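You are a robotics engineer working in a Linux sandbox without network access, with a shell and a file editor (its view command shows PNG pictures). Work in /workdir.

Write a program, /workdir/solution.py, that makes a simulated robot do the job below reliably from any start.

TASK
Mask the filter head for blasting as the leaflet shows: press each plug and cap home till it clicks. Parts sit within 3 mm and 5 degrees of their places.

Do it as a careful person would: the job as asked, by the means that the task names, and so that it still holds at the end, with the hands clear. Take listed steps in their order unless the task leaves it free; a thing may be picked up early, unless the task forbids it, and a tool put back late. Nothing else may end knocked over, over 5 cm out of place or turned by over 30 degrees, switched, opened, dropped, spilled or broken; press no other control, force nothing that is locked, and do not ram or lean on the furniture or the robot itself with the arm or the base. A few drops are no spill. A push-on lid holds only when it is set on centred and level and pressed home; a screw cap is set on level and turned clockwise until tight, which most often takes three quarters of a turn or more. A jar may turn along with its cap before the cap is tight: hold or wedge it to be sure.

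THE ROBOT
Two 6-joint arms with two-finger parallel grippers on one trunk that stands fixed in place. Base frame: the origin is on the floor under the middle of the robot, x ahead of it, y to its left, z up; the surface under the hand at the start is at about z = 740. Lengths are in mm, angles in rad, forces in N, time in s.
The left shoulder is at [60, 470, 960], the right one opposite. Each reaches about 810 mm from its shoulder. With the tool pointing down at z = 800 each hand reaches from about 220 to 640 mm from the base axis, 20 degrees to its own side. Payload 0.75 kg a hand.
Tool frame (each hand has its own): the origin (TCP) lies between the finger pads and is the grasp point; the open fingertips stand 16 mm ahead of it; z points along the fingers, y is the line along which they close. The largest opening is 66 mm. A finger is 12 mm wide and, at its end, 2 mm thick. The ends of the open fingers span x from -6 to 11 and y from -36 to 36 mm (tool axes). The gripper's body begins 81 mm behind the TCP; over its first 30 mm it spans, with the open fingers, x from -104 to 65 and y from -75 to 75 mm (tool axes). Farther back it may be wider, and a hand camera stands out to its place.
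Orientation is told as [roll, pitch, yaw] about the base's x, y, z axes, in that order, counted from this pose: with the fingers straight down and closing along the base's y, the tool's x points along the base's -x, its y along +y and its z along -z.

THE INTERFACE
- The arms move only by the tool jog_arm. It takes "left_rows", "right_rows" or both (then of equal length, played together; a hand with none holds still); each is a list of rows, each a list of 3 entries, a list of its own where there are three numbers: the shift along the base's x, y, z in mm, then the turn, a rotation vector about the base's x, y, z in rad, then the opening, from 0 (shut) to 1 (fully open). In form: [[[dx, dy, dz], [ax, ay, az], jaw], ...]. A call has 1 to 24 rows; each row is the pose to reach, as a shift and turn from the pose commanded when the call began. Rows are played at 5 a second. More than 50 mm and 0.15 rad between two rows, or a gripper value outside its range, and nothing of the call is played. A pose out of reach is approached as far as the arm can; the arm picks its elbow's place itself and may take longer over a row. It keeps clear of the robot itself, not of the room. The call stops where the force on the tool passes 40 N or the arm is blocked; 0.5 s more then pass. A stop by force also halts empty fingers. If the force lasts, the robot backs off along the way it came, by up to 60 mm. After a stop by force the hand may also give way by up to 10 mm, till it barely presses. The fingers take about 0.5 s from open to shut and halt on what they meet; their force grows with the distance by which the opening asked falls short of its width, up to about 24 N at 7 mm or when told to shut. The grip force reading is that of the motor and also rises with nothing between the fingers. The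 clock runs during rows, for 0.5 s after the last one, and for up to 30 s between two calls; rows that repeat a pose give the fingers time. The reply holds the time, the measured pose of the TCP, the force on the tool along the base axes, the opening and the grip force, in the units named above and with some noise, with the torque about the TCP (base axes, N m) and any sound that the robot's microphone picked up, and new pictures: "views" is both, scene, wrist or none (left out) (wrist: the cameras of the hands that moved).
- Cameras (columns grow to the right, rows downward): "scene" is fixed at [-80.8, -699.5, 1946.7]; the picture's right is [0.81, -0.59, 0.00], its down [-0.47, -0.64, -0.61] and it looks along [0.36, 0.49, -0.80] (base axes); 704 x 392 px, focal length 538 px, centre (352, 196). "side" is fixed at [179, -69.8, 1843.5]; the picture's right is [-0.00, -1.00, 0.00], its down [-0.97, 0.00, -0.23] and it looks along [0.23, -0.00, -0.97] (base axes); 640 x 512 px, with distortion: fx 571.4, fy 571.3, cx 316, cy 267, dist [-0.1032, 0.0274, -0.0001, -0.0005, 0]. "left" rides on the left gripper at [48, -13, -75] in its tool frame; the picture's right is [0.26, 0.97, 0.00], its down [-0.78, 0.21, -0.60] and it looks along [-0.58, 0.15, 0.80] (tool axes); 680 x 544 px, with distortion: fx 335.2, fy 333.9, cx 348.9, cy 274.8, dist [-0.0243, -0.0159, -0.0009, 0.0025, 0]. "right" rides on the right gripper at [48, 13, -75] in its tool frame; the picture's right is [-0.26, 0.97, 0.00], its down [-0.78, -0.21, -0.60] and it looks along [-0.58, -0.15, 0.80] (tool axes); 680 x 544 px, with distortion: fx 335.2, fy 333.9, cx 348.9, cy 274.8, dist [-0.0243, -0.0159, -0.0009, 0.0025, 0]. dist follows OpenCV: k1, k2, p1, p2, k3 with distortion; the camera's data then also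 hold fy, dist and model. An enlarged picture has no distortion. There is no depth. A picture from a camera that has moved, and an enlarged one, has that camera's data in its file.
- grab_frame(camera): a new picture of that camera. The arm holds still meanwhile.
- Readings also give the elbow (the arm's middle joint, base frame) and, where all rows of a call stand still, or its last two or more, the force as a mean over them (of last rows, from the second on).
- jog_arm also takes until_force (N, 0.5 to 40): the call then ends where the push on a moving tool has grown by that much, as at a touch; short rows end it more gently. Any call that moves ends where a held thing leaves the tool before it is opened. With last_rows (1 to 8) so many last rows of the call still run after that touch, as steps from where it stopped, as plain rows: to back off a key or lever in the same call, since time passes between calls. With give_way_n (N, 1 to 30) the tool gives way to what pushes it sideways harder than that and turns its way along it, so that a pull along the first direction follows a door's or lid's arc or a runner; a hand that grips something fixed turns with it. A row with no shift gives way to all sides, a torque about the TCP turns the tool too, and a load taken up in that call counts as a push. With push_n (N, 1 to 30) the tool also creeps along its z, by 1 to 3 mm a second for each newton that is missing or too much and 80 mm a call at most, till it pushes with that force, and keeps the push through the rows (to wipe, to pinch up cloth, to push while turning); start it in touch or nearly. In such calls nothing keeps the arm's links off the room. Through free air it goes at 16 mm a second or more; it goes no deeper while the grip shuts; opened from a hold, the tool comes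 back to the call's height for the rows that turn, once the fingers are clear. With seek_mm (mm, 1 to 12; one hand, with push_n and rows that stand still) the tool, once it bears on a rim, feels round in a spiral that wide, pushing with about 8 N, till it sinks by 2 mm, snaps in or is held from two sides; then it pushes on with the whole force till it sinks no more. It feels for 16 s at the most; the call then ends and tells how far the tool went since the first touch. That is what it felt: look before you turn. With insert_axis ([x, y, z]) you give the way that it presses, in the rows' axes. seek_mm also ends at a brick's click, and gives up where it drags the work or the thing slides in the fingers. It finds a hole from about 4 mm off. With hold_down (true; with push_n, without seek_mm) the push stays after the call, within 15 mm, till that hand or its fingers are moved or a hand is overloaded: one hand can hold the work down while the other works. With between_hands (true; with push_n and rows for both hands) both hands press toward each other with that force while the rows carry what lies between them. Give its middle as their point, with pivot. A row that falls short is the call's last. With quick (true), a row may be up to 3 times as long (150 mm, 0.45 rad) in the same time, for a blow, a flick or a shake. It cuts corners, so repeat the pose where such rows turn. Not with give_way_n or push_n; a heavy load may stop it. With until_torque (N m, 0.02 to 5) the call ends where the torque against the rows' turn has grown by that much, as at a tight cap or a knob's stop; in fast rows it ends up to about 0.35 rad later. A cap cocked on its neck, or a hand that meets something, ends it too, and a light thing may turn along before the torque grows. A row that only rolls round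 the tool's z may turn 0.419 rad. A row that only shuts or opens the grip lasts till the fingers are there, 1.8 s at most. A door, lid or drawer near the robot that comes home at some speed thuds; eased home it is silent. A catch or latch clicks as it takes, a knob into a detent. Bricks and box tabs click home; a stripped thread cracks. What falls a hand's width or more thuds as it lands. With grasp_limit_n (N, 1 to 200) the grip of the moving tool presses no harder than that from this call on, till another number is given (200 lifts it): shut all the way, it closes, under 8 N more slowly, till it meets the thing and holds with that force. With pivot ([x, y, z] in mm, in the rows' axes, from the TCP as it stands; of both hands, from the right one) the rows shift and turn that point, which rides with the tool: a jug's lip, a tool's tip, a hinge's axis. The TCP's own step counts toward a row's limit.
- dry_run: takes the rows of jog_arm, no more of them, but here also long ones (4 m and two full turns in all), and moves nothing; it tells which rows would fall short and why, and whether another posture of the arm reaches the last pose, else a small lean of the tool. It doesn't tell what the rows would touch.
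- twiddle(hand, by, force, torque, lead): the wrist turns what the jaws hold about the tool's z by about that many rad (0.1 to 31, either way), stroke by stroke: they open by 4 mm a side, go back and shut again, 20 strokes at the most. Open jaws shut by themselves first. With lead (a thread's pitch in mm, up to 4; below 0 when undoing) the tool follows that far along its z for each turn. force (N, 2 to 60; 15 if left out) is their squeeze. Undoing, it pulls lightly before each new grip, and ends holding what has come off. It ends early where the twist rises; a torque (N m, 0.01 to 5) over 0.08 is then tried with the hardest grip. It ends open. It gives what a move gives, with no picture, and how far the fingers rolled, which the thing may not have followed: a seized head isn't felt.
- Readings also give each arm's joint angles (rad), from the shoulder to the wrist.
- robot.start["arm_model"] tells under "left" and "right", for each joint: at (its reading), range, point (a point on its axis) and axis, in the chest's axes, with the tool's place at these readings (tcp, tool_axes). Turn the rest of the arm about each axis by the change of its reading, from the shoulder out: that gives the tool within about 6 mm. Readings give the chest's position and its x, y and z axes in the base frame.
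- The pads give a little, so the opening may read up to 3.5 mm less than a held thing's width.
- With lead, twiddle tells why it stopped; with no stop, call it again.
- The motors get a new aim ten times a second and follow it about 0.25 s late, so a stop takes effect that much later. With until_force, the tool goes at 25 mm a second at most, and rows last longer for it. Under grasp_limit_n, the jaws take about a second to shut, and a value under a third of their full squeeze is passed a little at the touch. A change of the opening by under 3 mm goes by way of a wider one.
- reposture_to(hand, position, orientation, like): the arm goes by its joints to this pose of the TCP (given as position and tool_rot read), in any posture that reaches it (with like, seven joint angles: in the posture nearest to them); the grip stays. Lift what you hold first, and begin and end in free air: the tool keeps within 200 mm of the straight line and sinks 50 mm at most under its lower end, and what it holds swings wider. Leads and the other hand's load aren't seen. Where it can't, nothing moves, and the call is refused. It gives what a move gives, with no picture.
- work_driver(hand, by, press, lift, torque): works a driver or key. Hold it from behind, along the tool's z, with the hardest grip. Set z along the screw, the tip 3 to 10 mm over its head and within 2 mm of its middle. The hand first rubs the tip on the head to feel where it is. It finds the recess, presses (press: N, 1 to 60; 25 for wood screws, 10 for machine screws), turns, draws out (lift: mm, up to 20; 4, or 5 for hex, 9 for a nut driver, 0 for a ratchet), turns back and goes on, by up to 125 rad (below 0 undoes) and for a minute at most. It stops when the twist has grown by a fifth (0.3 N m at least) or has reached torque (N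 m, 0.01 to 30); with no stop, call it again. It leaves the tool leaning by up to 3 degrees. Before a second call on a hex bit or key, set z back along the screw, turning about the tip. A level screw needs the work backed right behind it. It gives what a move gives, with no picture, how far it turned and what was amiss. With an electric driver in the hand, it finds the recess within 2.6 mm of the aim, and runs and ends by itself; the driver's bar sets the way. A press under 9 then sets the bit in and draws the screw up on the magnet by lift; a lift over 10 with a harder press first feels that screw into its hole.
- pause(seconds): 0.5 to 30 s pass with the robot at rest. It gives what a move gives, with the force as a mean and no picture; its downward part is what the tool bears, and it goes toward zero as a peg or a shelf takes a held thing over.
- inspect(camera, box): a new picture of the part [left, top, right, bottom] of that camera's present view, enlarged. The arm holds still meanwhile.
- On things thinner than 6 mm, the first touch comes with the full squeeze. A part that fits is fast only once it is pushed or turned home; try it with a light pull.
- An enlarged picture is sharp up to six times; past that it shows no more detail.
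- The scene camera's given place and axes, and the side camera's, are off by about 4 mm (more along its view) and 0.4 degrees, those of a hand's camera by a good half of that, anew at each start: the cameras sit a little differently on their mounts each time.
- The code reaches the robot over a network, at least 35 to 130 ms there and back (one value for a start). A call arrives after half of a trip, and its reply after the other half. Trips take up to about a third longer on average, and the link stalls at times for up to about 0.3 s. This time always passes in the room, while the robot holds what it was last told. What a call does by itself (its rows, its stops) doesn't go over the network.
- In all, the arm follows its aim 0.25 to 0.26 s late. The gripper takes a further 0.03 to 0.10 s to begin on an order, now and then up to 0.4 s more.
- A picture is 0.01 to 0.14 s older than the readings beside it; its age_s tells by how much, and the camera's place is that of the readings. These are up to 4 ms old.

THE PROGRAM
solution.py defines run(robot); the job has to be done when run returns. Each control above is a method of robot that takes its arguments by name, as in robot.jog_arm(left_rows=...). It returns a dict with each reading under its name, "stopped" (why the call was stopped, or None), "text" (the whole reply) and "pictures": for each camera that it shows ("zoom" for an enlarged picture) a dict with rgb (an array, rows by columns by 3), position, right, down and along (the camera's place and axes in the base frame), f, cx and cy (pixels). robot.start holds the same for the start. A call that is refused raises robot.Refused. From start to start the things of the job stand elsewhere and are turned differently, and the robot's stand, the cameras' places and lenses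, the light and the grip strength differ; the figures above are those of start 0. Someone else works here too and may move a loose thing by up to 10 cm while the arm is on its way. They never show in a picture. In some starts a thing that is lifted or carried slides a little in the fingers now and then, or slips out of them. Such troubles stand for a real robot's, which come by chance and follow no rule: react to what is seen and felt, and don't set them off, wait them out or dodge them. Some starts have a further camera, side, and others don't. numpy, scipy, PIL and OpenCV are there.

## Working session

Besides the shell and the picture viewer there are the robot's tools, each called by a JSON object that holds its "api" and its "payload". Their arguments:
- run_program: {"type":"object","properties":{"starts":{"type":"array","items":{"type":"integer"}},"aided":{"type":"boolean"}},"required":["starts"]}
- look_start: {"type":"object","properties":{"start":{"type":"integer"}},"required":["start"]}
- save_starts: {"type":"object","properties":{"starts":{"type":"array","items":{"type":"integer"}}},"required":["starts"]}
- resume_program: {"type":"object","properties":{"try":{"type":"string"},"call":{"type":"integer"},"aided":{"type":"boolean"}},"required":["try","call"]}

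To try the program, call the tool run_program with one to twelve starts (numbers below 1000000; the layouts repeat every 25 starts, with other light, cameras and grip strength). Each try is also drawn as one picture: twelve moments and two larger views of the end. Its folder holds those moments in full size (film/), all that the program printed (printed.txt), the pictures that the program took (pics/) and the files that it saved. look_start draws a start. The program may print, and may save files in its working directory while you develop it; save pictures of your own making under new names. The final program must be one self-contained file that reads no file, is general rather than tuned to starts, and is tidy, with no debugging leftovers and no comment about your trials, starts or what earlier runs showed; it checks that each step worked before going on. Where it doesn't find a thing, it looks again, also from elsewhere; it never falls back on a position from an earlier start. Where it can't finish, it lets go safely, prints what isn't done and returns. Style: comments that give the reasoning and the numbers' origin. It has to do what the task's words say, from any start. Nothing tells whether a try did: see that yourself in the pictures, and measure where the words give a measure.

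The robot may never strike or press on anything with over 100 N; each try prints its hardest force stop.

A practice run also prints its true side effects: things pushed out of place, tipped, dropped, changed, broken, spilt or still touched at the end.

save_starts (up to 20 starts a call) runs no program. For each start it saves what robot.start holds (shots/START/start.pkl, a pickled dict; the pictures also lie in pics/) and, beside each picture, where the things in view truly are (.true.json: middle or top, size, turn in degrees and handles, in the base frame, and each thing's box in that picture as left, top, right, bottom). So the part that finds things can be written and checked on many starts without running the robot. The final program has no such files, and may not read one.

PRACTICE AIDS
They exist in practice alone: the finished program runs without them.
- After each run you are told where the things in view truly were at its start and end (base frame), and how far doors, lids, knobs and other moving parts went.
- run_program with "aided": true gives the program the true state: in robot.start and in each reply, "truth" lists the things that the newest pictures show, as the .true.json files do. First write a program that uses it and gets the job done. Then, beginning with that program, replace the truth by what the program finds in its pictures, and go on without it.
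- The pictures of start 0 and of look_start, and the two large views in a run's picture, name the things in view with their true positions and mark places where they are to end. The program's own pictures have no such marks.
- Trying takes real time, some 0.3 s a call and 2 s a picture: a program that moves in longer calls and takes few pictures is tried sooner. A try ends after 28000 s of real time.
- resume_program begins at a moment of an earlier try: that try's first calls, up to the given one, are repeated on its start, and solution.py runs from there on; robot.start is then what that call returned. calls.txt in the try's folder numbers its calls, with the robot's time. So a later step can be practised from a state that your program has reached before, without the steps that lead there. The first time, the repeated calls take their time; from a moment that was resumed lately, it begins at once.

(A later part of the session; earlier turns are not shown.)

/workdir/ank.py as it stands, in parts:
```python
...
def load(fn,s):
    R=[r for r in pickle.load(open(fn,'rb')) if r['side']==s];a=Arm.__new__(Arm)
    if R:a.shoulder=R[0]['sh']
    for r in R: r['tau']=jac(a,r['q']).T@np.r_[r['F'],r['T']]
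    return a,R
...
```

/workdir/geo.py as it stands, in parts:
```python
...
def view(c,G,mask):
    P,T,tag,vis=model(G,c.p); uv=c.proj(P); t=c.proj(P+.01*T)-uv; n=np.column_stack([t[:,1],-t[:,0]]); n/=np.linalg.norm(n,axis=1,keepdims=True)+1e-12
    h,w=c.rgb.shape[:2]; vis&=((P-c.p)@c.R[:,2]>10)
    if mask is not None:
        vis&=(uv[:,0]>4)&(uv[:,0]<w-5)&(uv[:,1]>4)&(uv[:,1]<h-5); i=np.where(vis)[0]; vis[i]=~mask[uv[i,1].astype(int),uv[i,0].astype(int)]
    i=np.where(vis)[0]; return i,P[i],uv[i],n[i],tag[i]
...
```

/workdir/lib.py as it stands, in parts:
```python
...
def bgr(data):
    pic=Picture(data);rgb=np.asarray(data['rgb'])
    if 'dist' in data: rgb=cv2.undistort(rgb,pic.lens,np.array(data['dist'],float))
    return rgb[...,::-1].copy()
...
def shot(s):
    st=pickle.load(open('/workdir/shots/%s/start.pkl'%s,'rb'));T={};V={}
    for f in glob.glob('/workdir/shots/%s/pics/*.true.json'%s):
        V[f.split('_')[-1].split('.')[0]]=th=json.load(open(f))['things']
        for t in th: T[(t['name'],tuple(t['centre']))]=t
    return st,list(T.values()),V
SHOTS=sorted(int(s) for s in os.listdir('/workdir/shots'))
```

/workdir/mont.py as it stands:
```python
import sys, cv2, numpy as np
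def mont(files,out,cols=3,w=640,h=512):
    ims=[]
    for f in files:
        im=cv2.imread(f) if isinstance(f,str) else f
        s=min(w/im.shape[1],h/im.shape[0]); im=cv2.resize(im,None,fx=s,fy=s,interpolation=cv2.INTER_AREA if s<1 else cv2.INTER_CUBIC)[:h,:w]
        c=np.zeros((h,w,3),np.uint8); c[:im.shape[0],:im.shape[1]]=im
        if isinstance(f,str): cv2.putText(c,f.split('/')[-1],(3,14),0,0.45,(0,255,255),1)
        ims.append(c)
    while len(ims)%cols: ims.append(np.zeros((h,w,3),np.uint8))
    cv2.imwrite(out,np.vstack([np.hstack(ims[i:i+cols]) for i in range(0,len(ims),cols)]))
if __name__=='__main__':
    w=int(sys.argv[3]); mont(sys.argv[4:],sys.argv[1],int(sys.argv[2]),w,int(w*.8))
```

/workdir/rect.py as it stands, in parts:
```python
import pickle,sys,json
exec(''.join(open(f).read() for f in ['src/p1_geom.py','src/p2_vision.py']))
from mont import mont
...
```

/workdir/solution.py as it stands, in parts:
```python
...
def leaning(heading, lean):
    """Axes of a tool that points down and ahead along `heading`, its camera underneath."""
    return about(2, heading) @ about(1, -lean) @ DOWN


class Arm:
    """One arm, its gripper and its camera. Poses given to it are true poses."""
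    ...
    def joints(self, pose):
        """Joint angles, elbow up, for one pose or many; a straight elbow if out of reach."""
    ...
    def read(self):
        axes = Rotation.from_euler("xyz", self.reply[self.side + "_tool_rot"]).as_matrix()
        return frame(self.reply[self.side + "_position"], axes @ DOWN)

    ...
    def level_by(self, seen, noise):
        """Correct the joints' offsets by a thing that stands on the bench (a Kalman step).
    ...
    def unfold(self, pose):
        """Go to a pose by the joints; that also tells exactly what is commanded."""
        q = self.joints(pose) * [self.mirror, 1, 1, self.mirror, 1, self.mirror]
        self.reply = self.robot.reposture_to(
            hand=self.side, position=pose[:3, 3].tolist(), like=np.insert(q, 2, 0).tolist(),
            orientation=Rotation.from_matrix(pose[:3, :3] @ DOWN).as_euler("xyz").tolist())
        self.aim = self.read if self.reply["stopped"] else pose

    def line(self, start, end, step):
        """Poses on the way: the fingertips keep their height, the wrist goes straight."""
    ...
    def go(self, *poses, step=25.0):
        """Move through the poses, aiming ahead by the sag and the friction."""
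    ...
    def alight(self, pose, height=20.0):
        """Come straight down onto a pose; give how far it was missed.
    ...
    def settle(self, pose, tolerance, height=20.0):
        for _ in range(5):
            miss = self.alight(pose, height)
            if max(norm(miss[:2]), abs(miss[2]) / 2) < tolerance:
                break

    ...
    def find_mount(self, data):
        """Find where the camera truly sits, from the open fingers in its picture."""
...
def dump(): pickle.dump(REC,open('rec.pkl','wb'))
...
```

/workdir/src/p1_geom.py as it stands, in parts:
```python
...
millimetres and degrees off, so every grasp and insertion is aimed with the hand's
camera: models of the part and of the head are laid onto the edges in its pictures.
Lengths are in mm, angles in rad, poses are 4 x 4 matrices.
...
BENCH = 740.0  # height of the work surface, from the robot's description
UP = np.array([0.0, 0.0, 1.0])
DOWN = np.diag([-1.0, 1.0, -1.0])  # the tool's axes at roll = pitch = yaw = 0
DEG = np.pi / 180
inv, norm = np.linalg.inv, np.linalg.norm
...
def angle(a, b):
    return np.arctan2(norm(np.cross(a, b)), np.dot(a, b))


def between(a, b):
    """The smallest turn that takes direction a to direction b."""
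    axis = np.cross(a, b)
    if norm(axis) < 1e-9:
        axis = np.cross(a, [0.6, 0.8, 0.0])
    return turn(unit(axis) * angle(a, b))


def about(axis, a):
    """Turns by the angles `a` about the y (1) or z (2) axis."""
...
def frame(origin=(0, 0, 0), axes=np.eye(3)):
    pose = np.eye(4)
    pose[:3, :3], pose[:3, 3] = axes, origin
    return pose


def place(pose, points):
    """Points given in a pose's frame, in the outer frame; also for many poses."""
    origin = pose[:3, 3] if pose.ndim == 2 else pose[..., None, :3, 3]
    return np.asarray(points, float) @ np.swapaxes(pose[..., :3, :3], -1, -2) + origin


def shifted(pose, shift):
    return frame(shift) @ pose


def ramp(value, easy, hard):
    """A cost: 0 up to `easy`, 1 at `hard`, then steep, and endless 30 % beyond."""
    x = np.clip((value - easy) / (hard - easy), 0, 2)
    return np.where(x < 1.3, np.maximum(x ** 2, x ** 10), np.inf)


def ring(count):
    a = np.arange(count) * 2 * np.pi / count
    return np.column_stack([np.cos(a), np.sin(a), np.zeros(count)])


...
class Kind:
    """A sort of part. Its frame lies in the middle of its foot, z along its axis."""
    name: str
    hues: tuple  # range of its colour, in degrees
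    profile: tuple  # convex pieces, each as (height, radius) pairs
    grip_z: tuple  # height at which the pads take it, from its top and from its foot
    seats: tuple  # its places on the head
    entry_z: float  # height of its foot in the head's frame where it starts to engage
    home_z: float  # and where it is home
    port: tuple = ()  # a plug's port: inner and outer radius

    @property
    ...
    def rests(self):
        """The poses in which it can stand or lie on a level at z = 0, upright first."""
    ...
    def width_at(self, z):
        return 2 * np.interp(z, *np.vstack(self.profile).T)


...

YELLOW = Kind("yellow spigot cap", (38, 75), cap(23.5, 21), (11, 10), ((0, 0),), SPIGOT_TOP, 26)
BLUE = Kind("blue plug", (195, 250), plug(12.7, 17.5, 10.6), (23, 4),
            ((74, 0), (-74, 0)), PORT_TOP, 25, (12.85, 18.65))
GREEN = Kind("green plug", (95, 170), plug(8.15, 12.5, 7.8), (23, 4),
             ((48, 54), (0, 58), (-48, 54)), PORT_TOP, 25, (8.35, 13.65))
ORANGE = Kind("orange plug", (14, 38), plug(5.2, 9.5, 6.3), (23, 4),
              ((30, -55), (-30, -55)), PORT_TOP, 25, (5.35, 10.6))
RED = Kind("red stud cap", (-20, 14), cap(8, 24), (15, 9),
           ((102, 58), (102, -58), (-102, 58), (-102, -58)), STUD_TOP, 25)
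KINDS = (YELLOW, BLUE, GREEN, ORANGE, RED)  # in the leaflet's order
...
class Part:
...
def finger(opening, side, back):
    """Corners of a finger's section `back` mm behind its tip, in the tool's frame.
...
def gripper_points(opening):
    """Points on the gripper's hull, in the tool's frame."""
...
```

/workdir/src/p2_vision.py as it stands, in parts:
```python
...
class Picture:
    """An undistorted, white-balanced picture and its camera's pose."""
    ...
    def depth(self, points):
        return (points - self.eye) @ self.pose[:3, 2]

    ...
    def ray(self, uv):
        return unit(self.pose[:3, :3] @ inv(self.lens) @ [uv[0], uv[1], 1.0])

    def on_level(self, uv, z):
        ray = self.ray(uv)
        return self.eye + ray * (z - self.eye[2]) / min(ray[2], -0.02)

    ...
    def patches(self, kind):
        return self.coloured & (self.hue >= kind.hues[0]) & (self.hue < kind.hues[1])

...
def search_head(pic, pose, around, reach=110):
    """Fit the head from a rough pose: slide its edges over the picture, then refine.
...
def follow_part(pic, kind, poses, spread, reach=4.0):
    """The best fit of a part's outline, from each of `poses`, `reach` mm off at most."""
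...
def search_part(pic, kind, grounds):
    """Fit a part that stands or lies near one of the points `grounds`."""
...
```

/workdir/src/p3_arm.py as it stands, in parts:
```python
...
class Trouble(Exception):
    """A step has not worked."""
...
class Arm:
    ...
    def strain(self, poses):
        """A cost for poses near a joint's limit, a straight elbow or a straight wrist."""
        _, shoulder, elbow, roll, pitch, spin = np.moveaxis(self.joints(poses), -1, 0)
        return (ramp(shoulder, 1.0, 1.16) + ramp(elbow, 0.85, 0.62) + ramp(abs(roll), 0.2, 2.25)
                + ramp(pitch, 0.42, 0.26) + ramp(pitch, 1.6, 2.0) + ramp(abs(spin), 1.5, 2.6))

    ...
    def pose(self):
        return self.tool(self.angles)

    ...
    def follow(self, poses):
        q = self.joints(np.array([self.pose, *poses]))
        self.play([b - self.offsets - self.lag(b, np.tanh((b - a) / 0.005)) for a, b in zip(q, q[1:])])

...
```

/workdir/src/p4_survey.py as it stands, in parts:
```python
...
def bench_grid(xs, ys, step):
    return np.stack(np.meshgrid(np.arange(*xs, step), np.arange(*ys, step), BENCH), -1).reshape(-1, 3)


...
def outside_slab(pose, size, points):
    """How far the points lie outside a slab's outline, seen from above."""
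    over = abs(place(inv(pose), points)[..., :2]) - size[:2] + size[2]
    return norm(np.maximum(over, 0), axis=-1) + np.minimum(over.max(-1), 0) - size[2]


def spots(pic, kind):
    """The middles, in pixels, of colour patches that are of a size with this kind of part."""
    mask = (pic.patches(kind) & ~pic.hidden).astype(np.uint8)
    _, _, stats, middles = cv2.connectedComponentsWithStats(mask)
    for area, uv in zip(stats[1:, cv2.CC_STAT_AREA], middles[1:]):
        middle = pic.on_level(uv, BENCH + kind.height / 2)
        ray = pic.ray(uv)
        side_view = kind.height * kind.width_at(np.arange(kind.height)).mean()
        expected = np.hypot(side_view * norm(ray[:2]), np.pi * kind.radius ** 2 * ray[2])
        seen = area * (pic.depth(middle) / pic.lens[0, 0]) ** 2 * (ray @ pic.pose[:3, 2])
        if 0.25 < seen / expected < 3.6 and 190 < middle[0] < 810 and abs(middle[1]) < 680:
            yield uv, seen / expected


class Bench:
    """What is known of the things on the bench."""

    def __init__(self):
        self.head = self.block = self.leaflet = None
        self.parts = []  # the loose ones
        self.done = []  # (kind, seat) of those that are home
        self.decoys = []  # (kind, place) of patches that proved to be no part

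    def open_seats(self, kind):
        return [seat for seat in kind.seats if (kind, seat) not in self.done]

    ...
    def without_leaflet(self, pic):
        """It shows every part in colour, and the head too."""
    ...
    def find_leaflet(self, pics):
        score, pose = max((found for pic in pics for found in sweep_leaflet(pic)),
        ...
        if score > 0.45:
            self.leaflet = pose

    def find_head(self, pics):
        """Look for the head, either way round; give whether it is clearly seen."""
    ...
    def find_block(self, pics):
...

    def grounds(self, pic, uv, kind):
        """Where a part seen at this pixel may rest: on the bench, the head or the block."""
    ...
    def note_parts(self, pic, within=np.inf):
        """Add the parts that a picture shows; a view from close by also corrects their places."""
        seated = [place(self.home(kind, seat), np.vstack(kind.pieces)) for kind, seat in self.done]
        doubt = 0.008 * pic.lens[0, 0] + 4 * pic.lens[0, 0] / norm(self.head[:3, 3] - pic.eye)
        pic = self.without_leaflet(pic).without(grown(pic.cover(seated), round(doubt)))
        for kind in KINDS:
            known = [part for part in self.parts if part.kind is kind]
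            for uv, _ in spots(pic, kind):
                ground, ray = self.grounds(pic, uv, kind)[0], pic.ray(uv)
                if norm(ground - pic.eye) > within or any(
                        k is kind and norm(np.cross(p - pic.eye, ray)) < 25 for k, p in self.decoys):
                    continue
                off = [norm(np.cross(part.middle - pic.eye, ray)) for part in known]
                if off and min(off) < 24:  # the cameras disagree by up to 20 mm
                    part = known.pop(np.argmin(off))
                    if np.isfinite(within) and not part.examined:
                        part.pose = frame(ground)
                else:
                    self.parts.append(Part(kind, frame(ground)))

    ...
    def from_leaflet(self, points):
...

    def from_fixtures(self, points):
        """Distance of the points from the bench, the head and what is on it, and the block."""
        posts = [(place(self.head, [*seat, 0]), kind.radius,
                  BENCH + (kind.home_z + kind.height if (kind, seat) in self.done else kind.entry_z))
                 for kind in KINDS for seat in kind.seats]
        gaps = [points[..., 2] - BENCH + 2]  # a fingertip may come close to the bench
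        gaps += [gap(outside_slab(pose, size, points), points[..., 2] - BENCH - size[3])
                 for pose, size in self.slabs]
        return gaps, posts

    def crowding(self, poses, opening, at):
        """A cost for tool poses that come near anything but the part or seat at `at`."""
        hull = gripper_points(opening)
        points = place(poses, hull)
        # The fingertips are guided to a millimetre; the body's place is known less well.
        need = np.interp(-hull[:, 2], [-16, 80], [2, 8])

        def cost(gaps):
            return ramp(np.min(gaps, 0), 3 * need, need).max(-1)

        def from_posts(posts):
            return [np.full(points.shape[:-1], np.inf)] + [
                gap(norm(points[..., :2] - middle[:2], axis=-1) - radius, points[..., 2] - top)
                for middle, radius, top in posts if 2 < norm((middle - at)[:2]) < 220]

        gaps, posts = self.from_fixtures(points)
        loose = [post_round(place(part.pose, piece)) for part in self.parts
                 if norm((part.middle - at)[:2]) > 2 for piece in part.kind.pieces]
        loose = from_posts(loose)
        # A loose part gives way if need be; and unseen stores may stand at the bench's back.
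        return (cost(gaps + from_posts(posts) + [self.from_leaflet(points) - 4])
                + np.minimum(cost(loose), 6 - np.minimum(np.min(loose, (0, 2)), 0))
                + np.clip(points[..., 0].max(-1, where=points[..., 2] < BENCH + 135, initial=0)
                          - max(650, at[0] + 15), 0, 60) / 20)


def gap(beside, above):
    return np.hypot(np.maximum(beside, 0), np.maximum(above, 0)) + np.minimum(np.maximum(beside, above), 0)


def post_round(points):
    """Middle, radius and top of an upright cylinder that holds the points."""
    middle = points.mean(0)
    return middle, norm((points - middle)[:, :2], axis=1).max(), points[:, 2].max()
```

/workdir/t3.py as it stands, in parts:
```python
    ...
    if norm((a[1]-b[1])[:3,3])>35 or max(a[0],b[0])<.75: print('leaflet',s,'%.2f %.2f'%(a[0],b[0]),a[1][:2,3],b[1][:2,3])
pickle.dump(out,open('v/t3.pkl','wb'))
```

```bash
cd /workdir && cat > t5.py <<'E'
from lib import *
out=pickle.load(open('v/t3.pkl','rb'));F={}
for s in SHOTS:
    st,T,V=shot(s);b=Bench();b.leaflet=max((out[s,c][0] for c in('side','scene')),key=lambda f:f[0])[1]
    for c in('side','scene','left','right'):
        pic=b.without_leaflet(Picture(st['pictures'][c]));rgb=bgr(st['pictures'][c])
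        for kind in KINDS:
            mask=(pic.patches(kind)&~pic.hidden).astype(np.uint8);n,lab,stats,mid=cv2.connectedComponentsWithStats(mask)
            for uv,ratio in spots(pic,kind):
                i=np.argmin(norm(mid-uv,axis=1));m=lab==i;ray=pic.ray(uv);p=pic.on_level(uv,755)
                true=any(t['name'].split()[0]==kind.name.split()[0] and norm(np.cross(t['centre']-pic.eye,ray))<(25 if c[0]=='s' else 60) for t in T)
                sat=pic.chroma/(pic.grey+pic.chroma*.5+1e-6)
                ext=2*cv2.minEnclosingCircle(np.argwhere(m).astype(np.float32))[1]*pic.depth(p)/pic.lens[0,0]*(ray@pic.pose[:3,2])**.5/np.hypot(kind.height,2*kind.radius)
                F.setdefault((c[0]=='s',kind.name[0],true),[]).append([ratio,np.percentile(sat[m],90),ext,np.median(pic.hue[m]),pic.chroma[m].max()])
np.set_printoptions(precision=2)
for k in sorted(F):
    f=np.array(F[k]);print(k,len(f),*[n+str(np.percentile(f[:,j],[1,50,99] if k[2] else [5,50,95])).replace('  ',' ') for j,n in enumerate(['area','sat','ext','hue','chr'])])
E
python3 t5.py
```

```text
(False, 'b', False) 45 area[0.3 1.05 3.09] sat[0.54 0.64 0.71] ext[0.6 1.22 1.88] hue[220.35 233.16 235.1 ] chr[0.08 0.13 0.46]
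(False, 'b', True) 112 area[0.29 1.14 1.46] sat[0.66 0.79 0.83] ext[0.69 0.82 0.91] hue[221.41 222.31 223.99] chr[0.45 0.57 0.7 ]
(False, 'g', True) 196 area[0.3 1.11 1.38] sat[0.57 0.67 0.71] ext[0.52 0.73 0.89] hue[131.17 133.32 134.55] chr[0.29 0.36 0.47]
(False, 'o', False) 10 area[0.26 0.44 1.78] sat[0.3 0.32 0.34] ext[0.44 0.56 1.52] hue[33.73 34.14 34.64] chr[0.12 0.14 0.16]
(False, 'o', True) 129 area[0.67 1.42 1.87] sat[0.75 0.88 0.93] ext[0.55 0.75 0.97] hue[22.8 24.26 25.9 ] chr[0.51 0.69 0.8 ]
(False, 'r', True) 229 area[0.56 1.55 1.72] sat[0.76 0.85 0.92] ext[0.63 0.91 1.08] hue[1.58 2.12 2.84] chr[0.37 0.58 0.69]
(False, 'y', True) 61 area[0.62 1.36 1.83] sat[0.67 0.78 0.83] ext[0.82 1.05 1.15] hue[46.49 48.97 58.16] chr[0.51 0.73 0.84]
(True, 'b', False) 32 area[0.53 1.67 3.35] sat[0.54 0.61 0.71] ext[0.62 1.68 2.42] hue[220.85 232.81 234.55] chr[0.09 0.13 0.44]
(True, 'b', True) 234 area[0.41 1.27 1.53] sat[0.6 0.77 0.85] ext[0.52 0.83 0.9 ] hue[221.46 222.78 224.07] chr[0.36 0.54 0.65]
(True, 'g', True) 336 area[0.37 1.13 1.37] sat[0.5 0.64 0.74] ext[0.43 0.72 0.87] hue[125.72 133.32 136.79] chr[0.21 0.34 0.42]
(True, 'o', False) 23 area[0.31 0.52 0.89] sat[0.31 0.34 0.43] ext[0.62 1.06 1.35] hue[33.58 34.96 36.69] chr[0.12 0.14 0.16]
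(True, 'o', True) 228 area[0.79 1.61 1.97] sat[0.6 0.8 0.93] ext[0.52 0.77 0.95] hue[21.43 23.6 26.43] chr[0.41 0.61 0.74]
(True, 'r', True) 462 area[0.55 1.63 1.94] sat[0.55 0.78 0.89] ext[0.48 0.89 1.06] hue[0.35 1.93 3.11] chr[0.25 0.53 0.64]
(True, 'y', False) 3 area[0.31 0.33 0.63] sat[0.31 0.31 0.31] ext[1.79 1.98 3.31] hue[39.05 39.06 39.61] chr[0.13 0.14 0.15]
(True, 'y', True) 114 area[0.56 1.46 1.79] sat[0.58 0.72 0.82] ext[0.84 1.07 1.14] hue[46.24 48.78 57.35] chr[0.54 0.67 0.8 ]
```

```bash
cd /workdir && python3 - <<'E'
s=open('src/p1_geom.py').read()
s=s.replace("hues: tuple  # range of its colour, in degrees","hues: tuple  # lowest, usual and highest hue of its pixels, in degrees")
s=s.replace("(38, 75)","(38, 52, 75)").replace("(195, 250)","(195, 222, 250)").replace("(95, 170)","(95, 132, 170)").replace("(14, 38)","(14, 23, 38)").replace("(-20, 14)","(-20, 2, 14)")
open('src/p1_geom.py','w').write(s)
s=open('src/p2_vision.py').read()
s=s.replace("(self.hue < kind.hues[1])","(self.hue < kind.hues[2])")
open('src/p2_vision.py','w').write(s)
s=open('src/p4_survey.py').read()
a=s.index('def spots');b=s.index('class Bench')
s=s[:a]+'''def spots(pic, kind):
    """The middles, in pixels, of patches that have the colour and size of this kind of part."""
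    mask = (pic.patches(kind) & ~pic.hidden).astype(np.uint8)
    count, labels, stats, middles = cv2.connectedComponentsWithStats(mask)
    side_view, top_view = kind.width_at(np.arange(kind.height)).sum(), np.pi * kind.radius ** 2
    for i in range(1, count):
        middle, ray = pic.on_level(middles[i], BENCH + kind.height / 2), pic.ray(middles[i])
        pixel = pic.depth(middle) / pic.lens[0, 0] * np.sqrt(ray @ pic.pose[:3, 2])  # in mm
        area = stats[i, cv2.CC_STAT_AREA] * pixel ** 2 / np.hypot(side_view * norm(ray[:2]), top_view * ray[2])
        # It may be half hidden, or two may touch; the rest of the room lies beyond the bench.
        if not (0.25 < area < 4 and 190 < middle[0] < 810 and abs(middle[1]) < 680):
            continue
        patch = labels == i
        length = 2 * pixel * cv2.minEnclosingCircle(np.argwhere(patch).astype(np.float32))[1]
        if (length < (0.75 + 0.45 * area) * np.hypot(kind.height, 2 * kind.radius)
                and pic.chroma[patch].max() > 0.17 and abs(np.median(pic.hue[patch]) - kind.hues[1]) < 9):
            yield middles[i]


'''+s[b:]
s=s.replace("for uv, _ in spots","for uv in spots")
a=s.index('    def from_fixtures');b=s.index('def gap(')
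s=s[:a]+'''    def crowding(self, poses, opening, at):
        """A cost for tool poses that come near anything but the part or seat at `at`."""
        hull = gripper_points(opening)
        points = place(poses, hull)
        height = points[..., 2] - BENCH
        # The fingertips are guided to a millimetre; the body's place is known less well.
        need = np.interp(-hull[:, 2], [-16, 80], [2, 8])

        def near(point):
            return 3 < norm((point - at)[:2]) < 230

        def from_post(middle, radius, top):
            return gap(norm(points[..., :2] - middle[:2], axis=-1) - radius, height - top)

        fixed = [height + 2, self.from_leaflet(points) - 4]
        fixed += [gap(outside_slab(pose, size, points), height - size[3]) for pose, size in self.slabs]
        fixed += [from_post(middle, kind.radius,
                            kind.home_z + kind.height if (kind, seat) in self.done else kind.entry_z)
                  for kind in KINDS for seat in kind.seats if near(middle := self.home(kind, seat)[:3, 3])]
        loose = np.full(height.shape, np.inf)
        for part in self.parts:
            for piece in part.kind.pieces if near(part.middle) else ():
                piece = place(part.pose, piece)
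                radius = norm((piece - piece.mean(0))[:, :2], axis=1).max()
                loose = np.minimum(loose, from_post(piece.mean(0), radius, piece[:, 2].max() - BENCH))
        # Stores stand along the bench's back, up to 125 mm high and often out of view.
        overhang = points[..., 0].max(-1, where=height < 135, initial=0) - max(650, at[0] + 15)
        return (ramp(np.min(fixed, 0), 3 * need, need).max(-1) + np.clip(overhang, 0, 60) / 20
                # A loose part gives way if need be.
                + np.minimum(ramp(loose, 3 * need, need).max(-1), 6 - np.minimum(loose.min(-1), 0)))


'''+s[b:]
a=s.index('def post_round')
s=s[:a]
open('src/p4_survey.py','w').write(s)
E
cat > src/p5_plan.py <<'E'
# ---------------------------------------------------------------- choosing grasps
# A part keeps its slant in the fingers from pick to place, but it is round, so the
# hand may stand anywhere about its axis at either end.

PAD = np.array([3.5, 0.0, 12.0])  # the fingers toe in, so they grip here, near their tips
SPINS = np.array([frame(axes=about(2, a)) for a in np.arange(0, 360, 10) * DEG])
SET_DOWN = 5.0  # the cost of setting a part down on the way and taking it anew


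def grips(kind):
    """The poses that a part can have in the hand, and their costs."""
    # At up to 80 degrees the fingers clear a plug's flange; from 130 they take its shank.
    slants = np.array([s for s in (*range(-170, -80, 10), *range(-80, 80, 5), *range(80, 181, 10))
                       if not (kind.port and 80 < abs(s) < 130)])
    axes = about(1, slants * DEG) @ DOWN
    poses = [frame(PAD - a[:, 2] * kind.grip_z[int(abs(s) > 90)], a) for a, s in zip(axes, slants)]
    # At about 20 degrees the camera sees best both the part and what lies under it.
    return np.array(poses), np.log1p(((slants - 20) / 25) ** 2)


@dataclass(eq=False)
class Station:
    """A pose of a part: where it is, where it may be set down, or its seat."""
    pose: np.ndarray
    seat: tuple = None
    costs: np.ndarray = None  # of holding it there, by arm and grip
    tools: np.ndarray = None  # the best tool pose for each of these
    left: float = 0.0  # the cost of the rest of the way


@dataclass
class Move:
    cost: float
    arm: Arm
    grasp: np.ndarray  # the tool's pose
    goal: Station


def best_tools(bench, arm, kind, pose, held):
    """For each pose in the hand, the cost and the tool pose with which to hold a part at `pose`."""
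    tools = pose @ SPINS @ inv(held)[:, None]
    costs = np.maximum(arm.strain(tools), arm.strain(shifted(tools, UP * 60)))
    possible = np.isfinite(costs) & (tools[..., 2, 2] < 0)
    if possible.any():
        costs[possible] += bench.crowding(tools[possible], kind.opening, place(pose, UP * kind.height / 2))
    costs[~possible] = np.inf
    best = np.arange(len(held)), costs.argmin(1)
    return costs[best], tools[best]


class Planner:
    """Finds the cheapest way to bring parts of one kind to their seats."""

    def __init__(self, bench, arms, kind):
        self.bench, self.arms, self.kind = bench, arms, kind
        self.held, self.grip_costs = grips(kind)
        self.seats = [self.station(bench.home(kind, seat), seat) for seat in bench.open_seats(kind)]

    def station(self, pose, seat=None):
        costs, tools = zip(*(best_tools(self.bench, arm, self.kind, pose, self.held) for arm in self.arms))
        return Station(pose, seat, np.array(costs), np.array(tools))

    def move(self, start, goals, favoured=None):
        bias = np.array([[0.0 if arm is favoured else 0.5] for arm in self.arms])
        costs = np.array([start.costs + self.grip_costs + bias + goal.costs + goal.left for goal in goals])
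        goal, arm, grip = np.unravel_index(costs.argmin(), costs.shape)
        return Move(costs.min(), self.arms[arm], start.tools[arm, grip], goals[goal])

    def pairing(self, parts, favoured):
        """The part and seat to do next; all are paired, so that no part is left a bad seat."""
        starts = [self.station(part.pose) for part in parts]
        costs = np.array([[min(self.move(start, [seat], favoured).cost, 3 * SET_DOWN) + 4 * part.failures
                           for seat in self.seats] for part, start in zip(parts, starts)])
        i, j = min(zip(*linear_sum_assignment(costs)), key=lambda pair: costs[pair])
        return parts[i], self.seats[j].seat

    def route(self, part, seat, favoured):
        """The first move toward a seat. On the way, the part may be set down for the other
        arm to take, or to be turned round and stood up."""
        start, goals = self.station(part.pose), [s for s in self.seats if s.seat == seat]
        direct = self.move(start, goals, favoured)
        if direct.cost < SET_DOWN + 1.5 + start.costs.min() + goals[0].costs.min():
            return direct
        places = self.bench.free_places(self.kind, part)
        poses = [frame(p) for p in places]
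        if part.tilt > 45 * DEG:
            lying = min(self.kind.rests[1:-1], key=lambda rest: abs(rest[2, 2]))
            poses += [frame(p, about(2, yaw)) @ lying for p in places[:3] for yaw in np.arange(0, 360, 30) * DEG]
        stops = [self.station(pose) for pose in poses]
        for onward in (goals, goals + stops):
            for stop in stops:
                stop.left = SET_DOWN + self.move(stop, onward).cost
        return self.move(start, goals + stops, favoured)


E
python3 - <<'E'
s=open('/workdir/src/p4_survey.py').read()
s=s.replace('''    def crowding(''','''    def free_places(self, kind, moved=None):
        """Some well separated places to set a part down, those between the arms first."""
        grid = bench_grid((250, 620), (-420, 421), 15)
        room = [outside_slab(pose, size, grid) for pose, size in self.slabs] + [self.from_leaflet(grid)]
        room += [norm((grid - part.middle)[:, :2], axis=1) - part.kind.radius
                 for part in self.parts if part is not moved]
        farther_arm = np.hypot(grid[:, 0] - 60, abs(grid[:, 1]) + 470)
        costs = ramp(np.min(room, 0) - kind.radius, 70, 35) + (np.maximum(farther_arm - 540, 0) / 130) ** 2
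        places = []
        while len(places) < 7 and np.isfinite(costs.min()):
            places.append(grid[costs.argmin()])
            costs[norm(grid - places[-1], axis=1) < 90] = np.inf
        return places

    def crowding(''')
open('/workdir/src/p4_survey.py','w').write(s)
E
cat > src/p6_job.py <<'E'
# ---------------------------------------------------------------- the job

CLEAR = BENCH + 70  # a seated plug, the highest thing to pass over, stands 57 mm high
GOOD_PART, GOOD_HEAD = 0.55, 0.45  # shares of the edges; a wrong fit gets about half of these


def view_round(pose, kind, margin):
    """Points that frame a part, for an enlarged picture."""
    heights = (-margin, kind.height + margin)
    return place(pose, np.vstack([ring(8) * (kind.radius + margin) + UP * z for z in heights]))


class Job:
    def __init__(self, robot):
        self.robot, self.bench = robot, Bench()
        self.arms = [Arm(robot, side) for side in ("left", "right")]
        self.arm = None  # the one at work; the other is parked
        self.load = self.held = None  # the part in its fingers, and its pose in the tool's frame

    def run(self):
        for arm in self.arms:
            arm.find_mount(self.robot.start["pictures"][arm.side])
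            arm.unfold(self.parked(arm))
        for kind in KINDS:
            for _ in range(6 + 4 * len(kind.seats)):
                if not self.bench.open_seats(kind):
                    break
                try:
                    self.advance(kind)
                except (Trouble, self.robot.Refused) as trouble:
                    print(f"{kind.name}: {trouble}")
                    self.recover()
        self.park()
        for kind in KINDS:
            if self.bench.open_seats(kind):
                print(f"Not done: {len(self.bench.open_seats(kind))} x {kind.name}")

    def advance(self, kind):
        """Bring one part to its seat, or one stop nearer to it."""
        parts = self.find(kind)
        planner = Planner(self.bench, self.arms, kind)
        part, seat = planner.pairing(parts, self.arm)
        part.failures += 1  # unless it gets through
        move = planner.route(part, seat, self.arm)
        if np.isinf(move.cost):
            raise Trouble("no way to bring it to its seat")
        self.work_with(move.arm)
        self.examine(part, move.grasp)
        move = Planner(self.bench, self.arms, kind).route(part, seat, self.arm)
        if np.isinf(move.cost):
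            raise Trouble("no way to take it as it lies")
        if move.arm is self.arm:
            self.pick(part, move.grasp)
            if move.goal.seat is None:
                self.set_down([move.goal.pose])
            else:
                self.fit(seat)
        part.failures -= 1

    def recover(self):
        """After a trouble: get clear, put down what is held, and look at everything anew."""
        if self.arm:
            self.rise()
            if self.load and self.arm.width > 4:
                self.set_down([frame(p) for p in self.bench.free_places(self.load.kind)])
            self.load = None
        self.park()
        self.survey()

    # -- getting about

    @staticmethod
    def parked(arm):
        return frame([300, arm.shoulder[1], 1000], leaning(0, 10 * DEG))

    def hull(self):
        """Points on the working gripper and its load, in the tool's frame."""
        points = [gripper_points(self.arm.width)]
        if self.load:
            points.append(place(self.held, np.vstack(self.load.kind.pieces)[::6]))
        return np.vstack(points)

    def raised(self, pose):
        return shifted(pose, UP * max(0, CLEAR - place(pose, self.hull())[:, 2].min()))

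    def rise(self):
        self.arm.go(self.raised(self.arm.pose))
        if not self.arm.aim_known:
            self.arm.unfold(shifted(self.arm.read, UP * 25))

    def travel(self, pose):
        """Go up, over everything and round the leaflet, and down to a pose."""
        arm, start, end = self.arm, self.raised(self.arm.pose), self.raised(pose)

        def room(poses):
            return self.bench.from_leaflet(place(np.array(poses), self.hull())).min()

        for bow in (0, 40, 80, 140):
            across = [self.raised(p) for p in arm.line(start, end, bow)]
            if room(across) > min(25, room([start, end]) - 2):
                break
        arm.follow(arm.line(arm.pose, start) + [start] + across + arm.line(end, pose))

    def park(self):
        if self.arm:
            self.travel(self.parked(self.arm))
        self.arm = None

    def work_with(self, arm):
        if arm is not self.arm:
            self.park()
        self.arm = arm

    # -- looking for things

    def fixed_pictures(self):
        """From the fixed cameras, the steepest first."""
        pics = [Picture(self.robot.grab_frame(camera=name)["pictures"][name])
                for name in ("scene", "side") if name in self.robot.start["pictures"]]
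        return sorted(pics, key=lambda pic: pic.pose[2, 2])

    def survey(self):
        bench, pics = self.bench, self.fixed_pictures()
        if bench.leaflet is None:
            bench.find_leaflet(pics)
        if not bench.find_head(pics) and bench.head is None:
            return
        bench.find_block(pics)
        bench.parts = [part for part in bench.parts if part.examined]
        for pic in pics:
            bench.note_parts(pic)

    def find(self, kind):
        """The loose parts of a kind; look for them if none is known."""
        for look in (None, self.survey):
            if look:
                self.park()
                look()
            parts = [part for part in self.bench.parts if part.kind is kind]
            if parts:
                return parts
        raise Trouble("none is found")

    def examine(self, part, grasp):
        """Look at a part from a little way behind a grasp, to see just where and how it rests."""
        arm, bench, kind = self.arm, self.bench, part.kind
        arm.opening = kind.opening
        views = np.array([self.raised(shifted(grasp, -back * grasp[:3, 2])) for back in (60, 30, 0)])
        self.travel(views[np.argmin(np.maximum(arm.strain(views), 2))])
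        pic = arm.look()
        others = [p.middle for p in bench.parts if p.kind is kind and p is not part]
        others += [place(bench.home(k, seat), UP * k.height / 2) for k, seat in bench.done if k is kind]

        def off(uv, point=part.middle):
            return norm(np.cross(point - pic.eye, pic.ray(uv)))

        for uv in sorted(spots(pic, kind), key=off)[:3]:
            if off(uv) > 60 or any(off(uv, other) < off(uv) - 5 for other in others):
                continue
            fit = search_part(pic, kind, bench.grounds(pic, uv, kind))
            if fit.share > GOOD_PART - 0.1:
                self.note(part, fit.pose, pic)
                bench.note_parts(pic, within=260)
                return
        bench.parts.remove(part)
        if not part.examined:
            bench.decoys.append((kind, part.middle))
        raise Trouble("it isn't where it was seen")

    def note(self, part, pose, pic):
        """Keep a part's pose; one that stands on the open bench also tells the arm's errors."""
        part.pose, part.examined = pose, True
        if part.tilt < 9 * DEG and abs(pose[2, 3] - BENCH) < 12 and all(
                outside_slab(slab, size, part.middle) > 30 for slab, size in self.bench.slabs):
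            part.pose = self.arm.level_by(pose, (1.5, 1.2 * DEG))
            pic.pose = self.arm.pose @ self.arm.mount

    # -- taking and putting down

    def pick(self, part, grasp):
        arm, kind = self.arm, part.kind
        held = inv(grasp) @ part.pose
        top = place(part.pose, np.vstack(kind.pieces))[:, 2].max()
        hover = UP * (top + 4 - place(grasp, gripper_points(kind.opening))[:, 2].min())
        self.travel(shifted(grasp, hover + UP * 20))
        arm.alight(shifted(grasp, hover))
        pic = arm.look(view_round(part.pose, kind, 10))
        fit = follow_part(pic, kind, [part.pose], (8, 0.1))
        if fit.share < GOOD_PART - 0.1:
            raise Trouble("it has moved")
        self.note(part, fit.pose, pic)
        grasp = part.pose @ inv(held)
        arm.settle(shifted(grasp, hover), 1.1)
        arm.glide([shifted(grasp, hover * share) for share in (0.7, 0.4, 0.15, 0)])
        if norm((arm.pose - grasp)[:3, 3]) > 5:
            raise Trouble("the fingers don't get down to it")
        arm.grip(0)
        if arm.width < 4:
            arm.grip(kind.opening)
            raise Trouble("the fingers have missed it")
        self.bench.parts.remove(part)
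        self.load, self.held = part, inv(arm.pose) @ part.pose
        self.held[1, 3] = 0  # the fingers centre it
        self.rise()
        self.see_load()

    def see_load(self):
        """Measure how the part sits in the fingers; it may have slid or swung in them."""
        arm, kind = self.arm, self.load.kind
        pic = arm.look(view_round(arm.pose @ self.held, kind, 12))
        fit = follow_part(pic, kind, [arm.pose @ self.held], (5, 0.2))
        if fit.share < 0.75:
            slips = [frame(PAD + slide[[0, 2, 1]], about(1, swing)) @ frame(-PAD)
                     for slide in (0 * UP, *6 * ring(6)) for swing in (0, -0.4, 0.4)]
            fit = follow_part(pic, kind, [arm.pose @ slip @ self.held for slip in slips], (5, 0.2))
        if fit.share < GOOD_PART or arm.width < 4:
            raise Trouble("it isn't seen in the fingers")
        self.held = inv(arm.pose) @ fit.pose

    def holding_at(self, pose, axes):
        """The tool pose, nearest to these axes, that holds the load at a pose."""
        axes = between(axes @ self.held[:3, 2], pose[:3, 2]) @ axes
        return frame(pose[:3, 3] - axes @ self.held[:3, 3], axes)

    def choose(self, poses, preference=0.0):
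        """Of these poses for the load, the index and tool pose of the easiest."""
        costs, tools = zip(*(best_tools(self.bench, self.arm, self.load.kind, pose, self.held[None])
                             for pose in poses))
        best = np.argmin(np.ravel(costs) + preference)
        if np.isinf(costs[best][0]):
            raise Trouble("as it sits in the fingers, its place is out of reach")
        return best, tools[best][0]

    def set_down(self, poses):
        arm, part = self.arm, self.load
        _, tool = self.choose(poses)
        self.travel(shifted(tool, UP * 28))
        arm.settle(shifted(tool, UP * 8), 1.5)
        for height in np.arange(4, -15, -2.0):  # down, until the bench stops the hand
            arm.glide([shifted(tool, UP * height)])
            if arm.pose[2, 3] - tool[2, 3] - height > 2.5:
                break
        arm.glide([shifted(tool, UP * (arm.pose[2, 3] - tool[2, 3]))])
        part.pose = arm.pose @ self.held
        self.bench.parts.append(part)
        self.let_go()
        self.rise()

    def let_go(self):
        kind, self.load = self.load.kind, None
        self.arm.grip(kind.opening)

    # -- fitting

    def see_head(self, pic, around):
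        """Find the head in the hand's picture; give whether it is about where it was."""
        fit = follow_head(pic, self.bench.head)
        if fit.share < 0.7:
            fit = max(fit, search_head(pic, self.bench.head, around), key=lambda f: f.hits)
        if fit.share < GOOD_HEAD or fit.hits < 80:
            return False
        self.bench.head = self.arm.level_by(fit.pose, (1, 0.3 * DEG))
        pic.pose = self.arm.pose @ self.arm.mount
        return True

    def approach(self, seat):
        """Carry the load over a seat, this one if it can be; give the seat and the tool's axes."""
        bench, kind = self.bench, self.load.kind
        for _ in range(3):
            seats = bench.open_seats(kind)
            best, tool = self.choose([bench.home(kind, s) for s in seats], [8.0 * (s != seat) for s in seats])
            self.travel(self.raised(tool))
            if self.see_head(self.arm.look(), bench.home(kind, seats[best])[:3, 3]):
                return seats[best], self.choose([bench.home(kind, seats[best])])[1][:3, :3]
            # The head has been moved: get out of the fixed cameras' way.
            self.travel(self.raised(frame([400, self.arm.shoulder[1] * 0.8, 0], leaning(0, 0))))
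            bench.find_head(self.fixed_pictures())
        raise Trouble("the head isn't where it was seen")

    def fit(self, seat):
        """Enter the load into a seat, press it home, and check."""
        arm, bench, part, kind = self.arm, self.bench, self.load, self.load.kind
        seat, axes = self.approach(seat)

        def at(z):
            return self.holding_at(bench.head @ frame([*seat, z]), axes)

        def foot():
            return (inv(bench.head) @ arm.pose @ self.held)[2, 3]

        arm.clicked = False
        for attempt in range(5):
            arm.go(at(kind.entry_z + 25))
            arm.alight(at(kind.entry_z + 6))
            pic = arm.look()
            if not self.see_head(pic, bench.home(kind, seat)[:3, 3]):
                seat, axes = self.approach(seat)
                continue
            seen = follow_part(pic, kind, [arm.pose @ self.held], (2, 0.05), 2)
            if attempt or seen.share < GOOD_PART or norm((seen.pose - arm.pose @ self.held)[:3, 3]) > 1:
                self.see_load()
            arm.settle(at(kind.entry_z + 4), 0.7)
            arm.glide([at(kind.entry_z + z) for z in (2, 0, -2, -4, -6)])
            if foot() > kind.entry_z - 3:
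                arm.glide([at(foot())], 4, PAD)
            if foot() < kind.entry_z - 3:
                break
        else:
            raise Trouble("it doesn't enter its seat")
        self.press(at, foot, kind.home_z, PAD, 14)
        self.let_go()
        self.check(part, seat, axes)

    def press(self, at, foot, home, point, most):
        """Push straight down, ever harder, until it clicks or the fingers slide."""
        arm = self.arm
        while foot() > home + 3 and not arm.clicked:
            before = foot()
            arm.glide([at(before - 2), at(max(before - 4, home))], 1, point)
            if before - foot() < 1.5:
                break
        for push in range(4, most + 1, 2):
            if arm.clicked or foot() < home - 3:
                break
            arm.glide([at(foot())], push, point)
        arm.glide([at(foot())])

    def check(self, part, seat, axes):
        """See that a part is home. If it hasn't clicked, press on its top with the fingertips."""
        arm, bench, kind = self.arm, self.bench, part.kind
        tip = min(finger(0, 1, 0)[:2], key=lambda corner: (axes @ corner)[2])

        def at(z):
            return frame(place(bench.head, [*seat, z + kind.height]) - axes @ tip, axes)

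        def foot():
            return place(inv(bench.head) @ arm.pose, tip)[2] - kind.height

        for presses in range(3):
            arm.go(at(kind.entry_z + 3))
            pic = arm.look()
            self.see_head(pic, bench.home(kind, seat)[:3, 3])
            home = bench.home(kind, seat)
            fit = follow_part(pic, kind, [home, shifted(home, UP * 6)], (3, 0.1))
            off, tilt = place(inv(home), fit.pose[:3, 3]), angle(fit.pose[:3, 2], home[:3, 2])
            there = fit.share > 0.4 and norm(off[:2]) < 5 and tilt < 15 * DEG
            level = there and norm(off) < 2.5 and tilt < 4 * DEG
            if (arm.clicked and there) or (presses and level):
                bench.done.append((kind, seat))
                return
            if not there:
                break
            arm.grip(0)
            arm.settle(at(kind.home_z + off[2] + 5), 1.0)
            self.press(at, foot, kind.home_z, tip, 24)
        part.pose = fit.pose
        bench.parts.append(part)
        raise Trouble("it isn't home")


def run(robot):
    Job(robot).run()
E
cat > dev_log.py <<'E'


import pickle,traceback,time
np.set_printoptions(precision=1,suppress=True,linewidth=250)
LOG=open('log.txt','w');N=[0]
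def fmt(x):
    if isinstance(x,np.ndarray) and x.shape==(4,4): return '<%.1f %.1f %.1f t%.1f>'%(*x[:3,3],angle(x[:3,2],UP)/DEG)
    if isinstance(x,np.ndarray): return ' '.join(str(x).split()) if x.size<7 else '..'
    if isinstance(x,Fit): return 'Fit%s %d %.2f'%(fmt(x.pose),x.hits,x.share)
    if isinstance(x,Part): return x.kind.name[0]+fmt(x.pose)
    if isinstance(x,Kind): return x.name
    if isinstance(x,Arm): return x.side
    if isinstance(x,Move): return 'Move %.1f %s %s q%s -> %s %s'%(x.cost,x.arm.side,fmt(x.grasp),fmt(x.arm.joints(x.grasp)),x.goal.seat,fmt(x.goal.pose))
    if isinstance(x,(tuple,list)): return '('+' '.join(fmt(y) for y in x[:14])+')'
    if isinstance(x,(float,np.floating)): return '%.1f'%x
    return str(x) if isinstance(x,(str,int,bool,np.integer,np.bool_,type(None))) else '.'
def log(*a): print(N[0],*map(fmt,a),file=LOG,flush=True)
def wrap(owner,name,before=False,args=True,extra=None):
    f=owner[name] if isinstance(owner,dict) else getattr(owner,name)
    def g(*a,**k):
        if before: log('>',name,*(a[1:] if args else ()))
        r=f(*a,**k)
        if not before or extra: log(' ',name,*(a[1:] if args and not before else ()),'=',r,*(extra(*a) if extra else ()))
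        return r
    if isinstance(owner,dict): owner[name]=g
    else: setattr(owner,name,g)
for n in('advance','recover','set_down','fit','pick'): wrap(Job,n,True,n!='set_down')
wrap(Job,'survey',extra=lambda j,*a:('head',j.bench.head,'block',j.bench.block,'leaf',j.bench.leaflet,j.bench.parts))
wrap(Job,'see_load',extra=lambda j,*a:(j.held,j.arm.width))
wrap(Job,'press',args=False,extra=lambda j,at,foot,*a:(foot(),j.arm.clicked,PUSH[0]))
wrap(Planner,'route',args=False);wrap(globals(),'follow_part',args=False);wrap(Arm,'alight',args=False)
HF=[None];PUSH=[0]
_fh=follow_head
def follow_head(*a):
    f=_fh(*a)
    if HF[0] is None or f.hits>HF[0].hits: HF[0]=f
    return f
def _hf(*a):
    f,HF[0]=HF[0],None;return f,
wrap(Job,'see_head',args=False,extra=_hf);wrap(Bench,'find_head',args=False,extra=_hf)
_gl=Arm.glide
def glide(self,poses,push=0.,*a):
    if push: PUSH[0]=push
    _gl(self,poses,push,*a)
Arm.glide=glide
class Spy:
    def __init__(s,r): s.r=r;s.start=r.start;s.Refused=r.Refused
    def __getattr__(s,n):
        def f(**k):
            N[0]+=1;r=getattr(s.r,n)(**k)
            if r.get('stopped'): log('STOP',r['stopped'])
            if r.get('heard') and r['heard']!='snap': log('HEARD',str(r['heard']))
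            return r
        return f
_print=print
def print(*a,**k):
    if not k: log('PRINT',*a)
    _print(*a,**k)
PICS=[]
_look=Arm.look
def look(self,*a):
    p=_look(self,*a);PICS.append((N[0],self.side,p.pose.copy(),self.pose,self.width));return p
Arm.look=look
_run=run
def run(robot):
    t=time.time()
    try: _run(Spy(robot))
    except BaseException: log(traceback.format_exc());raise
    finally: pickle.dump(PICS,open('pics.pkl','wb'));log('real s',time.time()-t)
E
cat src/p*.py dev_log.py > solution.py; python3 --version
cat > t6.py <<'E'
from lib import *
class Rb: pass
def setup(s):
    st,T,V=shot(s);r=Rb();r.start=st;j=Job(r);b=j.bench;pics=[Picture(st['pictures'][c]) for c in('side','scene')];pics.sort(key=lambda p:p.pose[2,2])
    b.find_leaflet(pics);b.find_head(pics);b.find_block(pics)
    for t in T:
        for k in KINDS:
            if k.name.split()[0]==t['name'].split()[0]: b.parts.append(Part(k,frame([*t['centre'][:2],740])))
    return j,b
if __name__=='__main__':
  for s in range(25):
    j,b=setup(s);t0=time.time();out=[];arm=None
    for k in KINDS:
        for it in range(10):
            P=[p for p in b.parts if p.kind is k]
            if not P or not b.open_seats(k):break
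            pl=Planner(b,j.arms,k);p,seat=pl.pairing(P,arm);m=pl.route(p,seat,arm);arm=m.arm;h=inv(m.grasp)@p.pose
            out.append('%s%s%d%s:%.1f'%(k.name[0],arm.side[0].upper(),round(np.arctan2(-h[0,2],-h[2,2])/DEG),'' if m.goal.seat else '*',m.cost))
            if m.goal.seat: b.parts.remove(p);b.done.append((k,seat))
            else: p.pose=m.goal.pose
    print(s,'%ds'%(time.time()-t0),*out)
E
python3 t6.py
```

```text
Python 3.13.15
0 2s yR20:0.5 bL20:0.5 bL30:0.5 gL20:0.1 gL30:0.2 gL40:0.9 oR30:0.8 oL40:1.5 rR20:0.5 rR20:0.0 rR20:0.0 rR40:1.0
1 2s yR30:1.0 bL15:0.6 bL10:0.2 gL20:0.0 gL20:0.0 gL15:0.1 oL15:0.1 oR40:1.3 rR15:0.1 rR30:0.5 rR45:1.6 rL35:2.1
2 1s yR35:1.2 bL20:0.8 bL50:3.9 gL40:0.7 gR40:1.3 gL50:3.8 oL20:0.0 oL35:0.3 rL30:0.3 rR20:0.5 rR30:0.6 rR45:2.3
3 3s yR15:0.6 bL35:1.2 bR50:3.9 gR20:0.0 gR30:0.5 gL45*:7.5 gR20:0.5 oR20:0.0 oR15:0.0 rR20:0.0 rR20:0.0 rR25:0.1 rR15:0.1
4 2s yR20:0.5 bR25:0.0 bL25:0.5 gL30:0.4 gL45:1.7 gL15*:5.6 gR20:0.5 oR20:0.0 oR20:0.0 rR25:0.0 rR15:0.1 rR15:0.1 rL25:0.5
5 2s yR20*:6.0 yL20:0.5 bL20:0.0 bL25:0.0 gL20:0.0 gL25:0.1 gL15:0.1 oL20:0.0 oL20:0.7 rL30:0.5 rR20:0.5 rR40:0.9 rL35:3.0
6 2s yR35:1.1 bL25:0.5 bL15*:5.6 bR25:0.5 gR45:1.0 gL40:1.1 gL50:4.1 oL20:0.4 oR20:0.5 rR20:0.0 rR40:0.8 rR40:1.1 rR15*:5.7 rL30:0.6
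7 2s yR15:0.6 bR20:0.0 bL35:0.8 gR25:0.5 gL50:4.7 gL20*:5.5 gR25:0.5 oL35:1.5 oL50:2.3 rR20:0.5 rR15:0.0 rR15:0.1 rR45:2.2
8 2s yR30:1.0 bL25:1.2 bL45*:7.0 bR20:0.5 gR35:0.4 gL45:1.5 gL15*:7.6 gR45:2.5 oR20:0.0 oL25:0.5 rR15:0.6 rR25:0.4 rL35:1.3 rR45:2.1
9 2s yR20:0.6 bL20:0.5 bL50:3.5 gL30:0.5 gR25:0.6 gL45:2.6 oL20:0.0 oL30:0.2 rR20:0.5 rR20:0.0 rR25:0.0 rR15*:5.6 rL20:0.5
10 2s yR35:0.9 bL15:0.6 bL30:0.1 gL20:0.0 gL25:0.0 gL10:0.2 oL25:0.0 oL15:0.0 rR20:0.5 rR25:0.1 rR45:2.4 rR15*:5.9 rL30:0.8
11 2s yR20:0.5 bL40:1.2 bL50:3.1 gL25:0.2 gL30:0.3 gL35:0.4 oR20:0.5 oR20:0.0 rR20:0.0 rR20:0.0 rR20:0.0 rR10:0.2
12 2s yR45:5.1 bL15:0.6 bL45:2.2 gL30:0.2 gR20:0.5 gR30:0.2 oR20:0.0 oR20:0.0 rR25:0.0 rR15:0.1 rR15:0.1 rR40:5.6
13 2s yR20:0.5 bL15:0.6 bL25:0.4 gL20:0.0 gL25:0.0 gL15:0.1 oL30:0.4 oL40:0.7 rR20:0.5 rR20:0.0 rR25:0.0 rR15:0.1
14 3s yR25:0.5 bL20:0.5 bL50:3.3 gL25:0.2 gR35:0.8 gL0*:16.7 gL35:0.9 oL20:0.1 oL35:0.4 rR20:0.5 rR25:0.0 rR30:0.2 rR15*:5.5 rL20:0.5
15 2s yR25:0.5 bL20:0.5 bL20:0.0 gL20:0.0 gL20:0.0 gL15:0.1 oL20:0.0 oL15:0.1 rR20:0.5 rR20:0.0 rR35:0.5 rL30:1.5
16 2s yR45:2.1 bL20:0.5 bL15:0.1 gL20:0.0 gL20:0.0 gL15:0.1 oL20:0.0 oL20:0.0 rL15:0.1 rR20:0.5 rL35:1.3 rL50:3.4
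17 2s yR20:0.5 bL20:0.5 bL30:0.1 gL15:0.0 gL15:0.1 gL35:0.6 oL20:0.0 oL15:0.1 rR20:0.5 rR20:0.0 rR15:0.1 rR35:0.4
18 2s yR25:0.6 bL20:0.5 bL15:0.1 gL20:0.0 gL20:0.0 gL20:0.0 oL15:0.1 oL10:0.2 rR15:0.6 rR25:0.1 rR35:0.5 rL40:1.2
19 2s yR20:0.5 bL20:0.5 bL15:0.0 gL20:0.0 gL20:0.0 gL15:0.1 oL20:0.1 oL35:1.0 rR20:0.5 rR20:0.0 rR35:0.6 rR40:1.1
20 3s yR45:2.2 bL15:0.7 bL30:0.5 gL25:0.4 gL35:0.8 gL45:2.4 oL20:0.0 oL20:0.0 rR20:0.5 rR35:0.4 rL35:1.1 rR15*:6.1 rL20:0.5
21 2s yR45:2.2 bL15:0.6 bL35:0.4 gL30:0.2 gL20:0.3 gL40:1.2 oL20:0.0 oL15:0.1 rR20:0.5 rR35:0.6 rR20*:5.5 rL20:0.5 rR15*:6.1 rL20:0.5
22 2s yR15:0.6 bL20:0.5 bL15:0.1 gL20:0.0 gL15:0.1 gL30:0.2 oR30:0.7 oL0:10.3 rR20:0.5 rR20:0.0 rR35:0.8 rR40:0.9
23 2s yR20:0.5 bR30:0.1 bL25:0.6 gL20:0.0 gL30:0.2 gL40:1.0 oL45:2.1 oL15*:5.6 oR20:0.5 rR20:0.0 rR20:0.0 rR25:0.1 rL-170:inf
24 1s yR30:1.1 bL15:0.6 bL45:1.8 gL20:0.2 gL35:0.5 gR45:1.6 oL15:0.6 oL25:0.1 rL30:0.3 rR15:0.6 rR35:0.5 rR40:1.1
```

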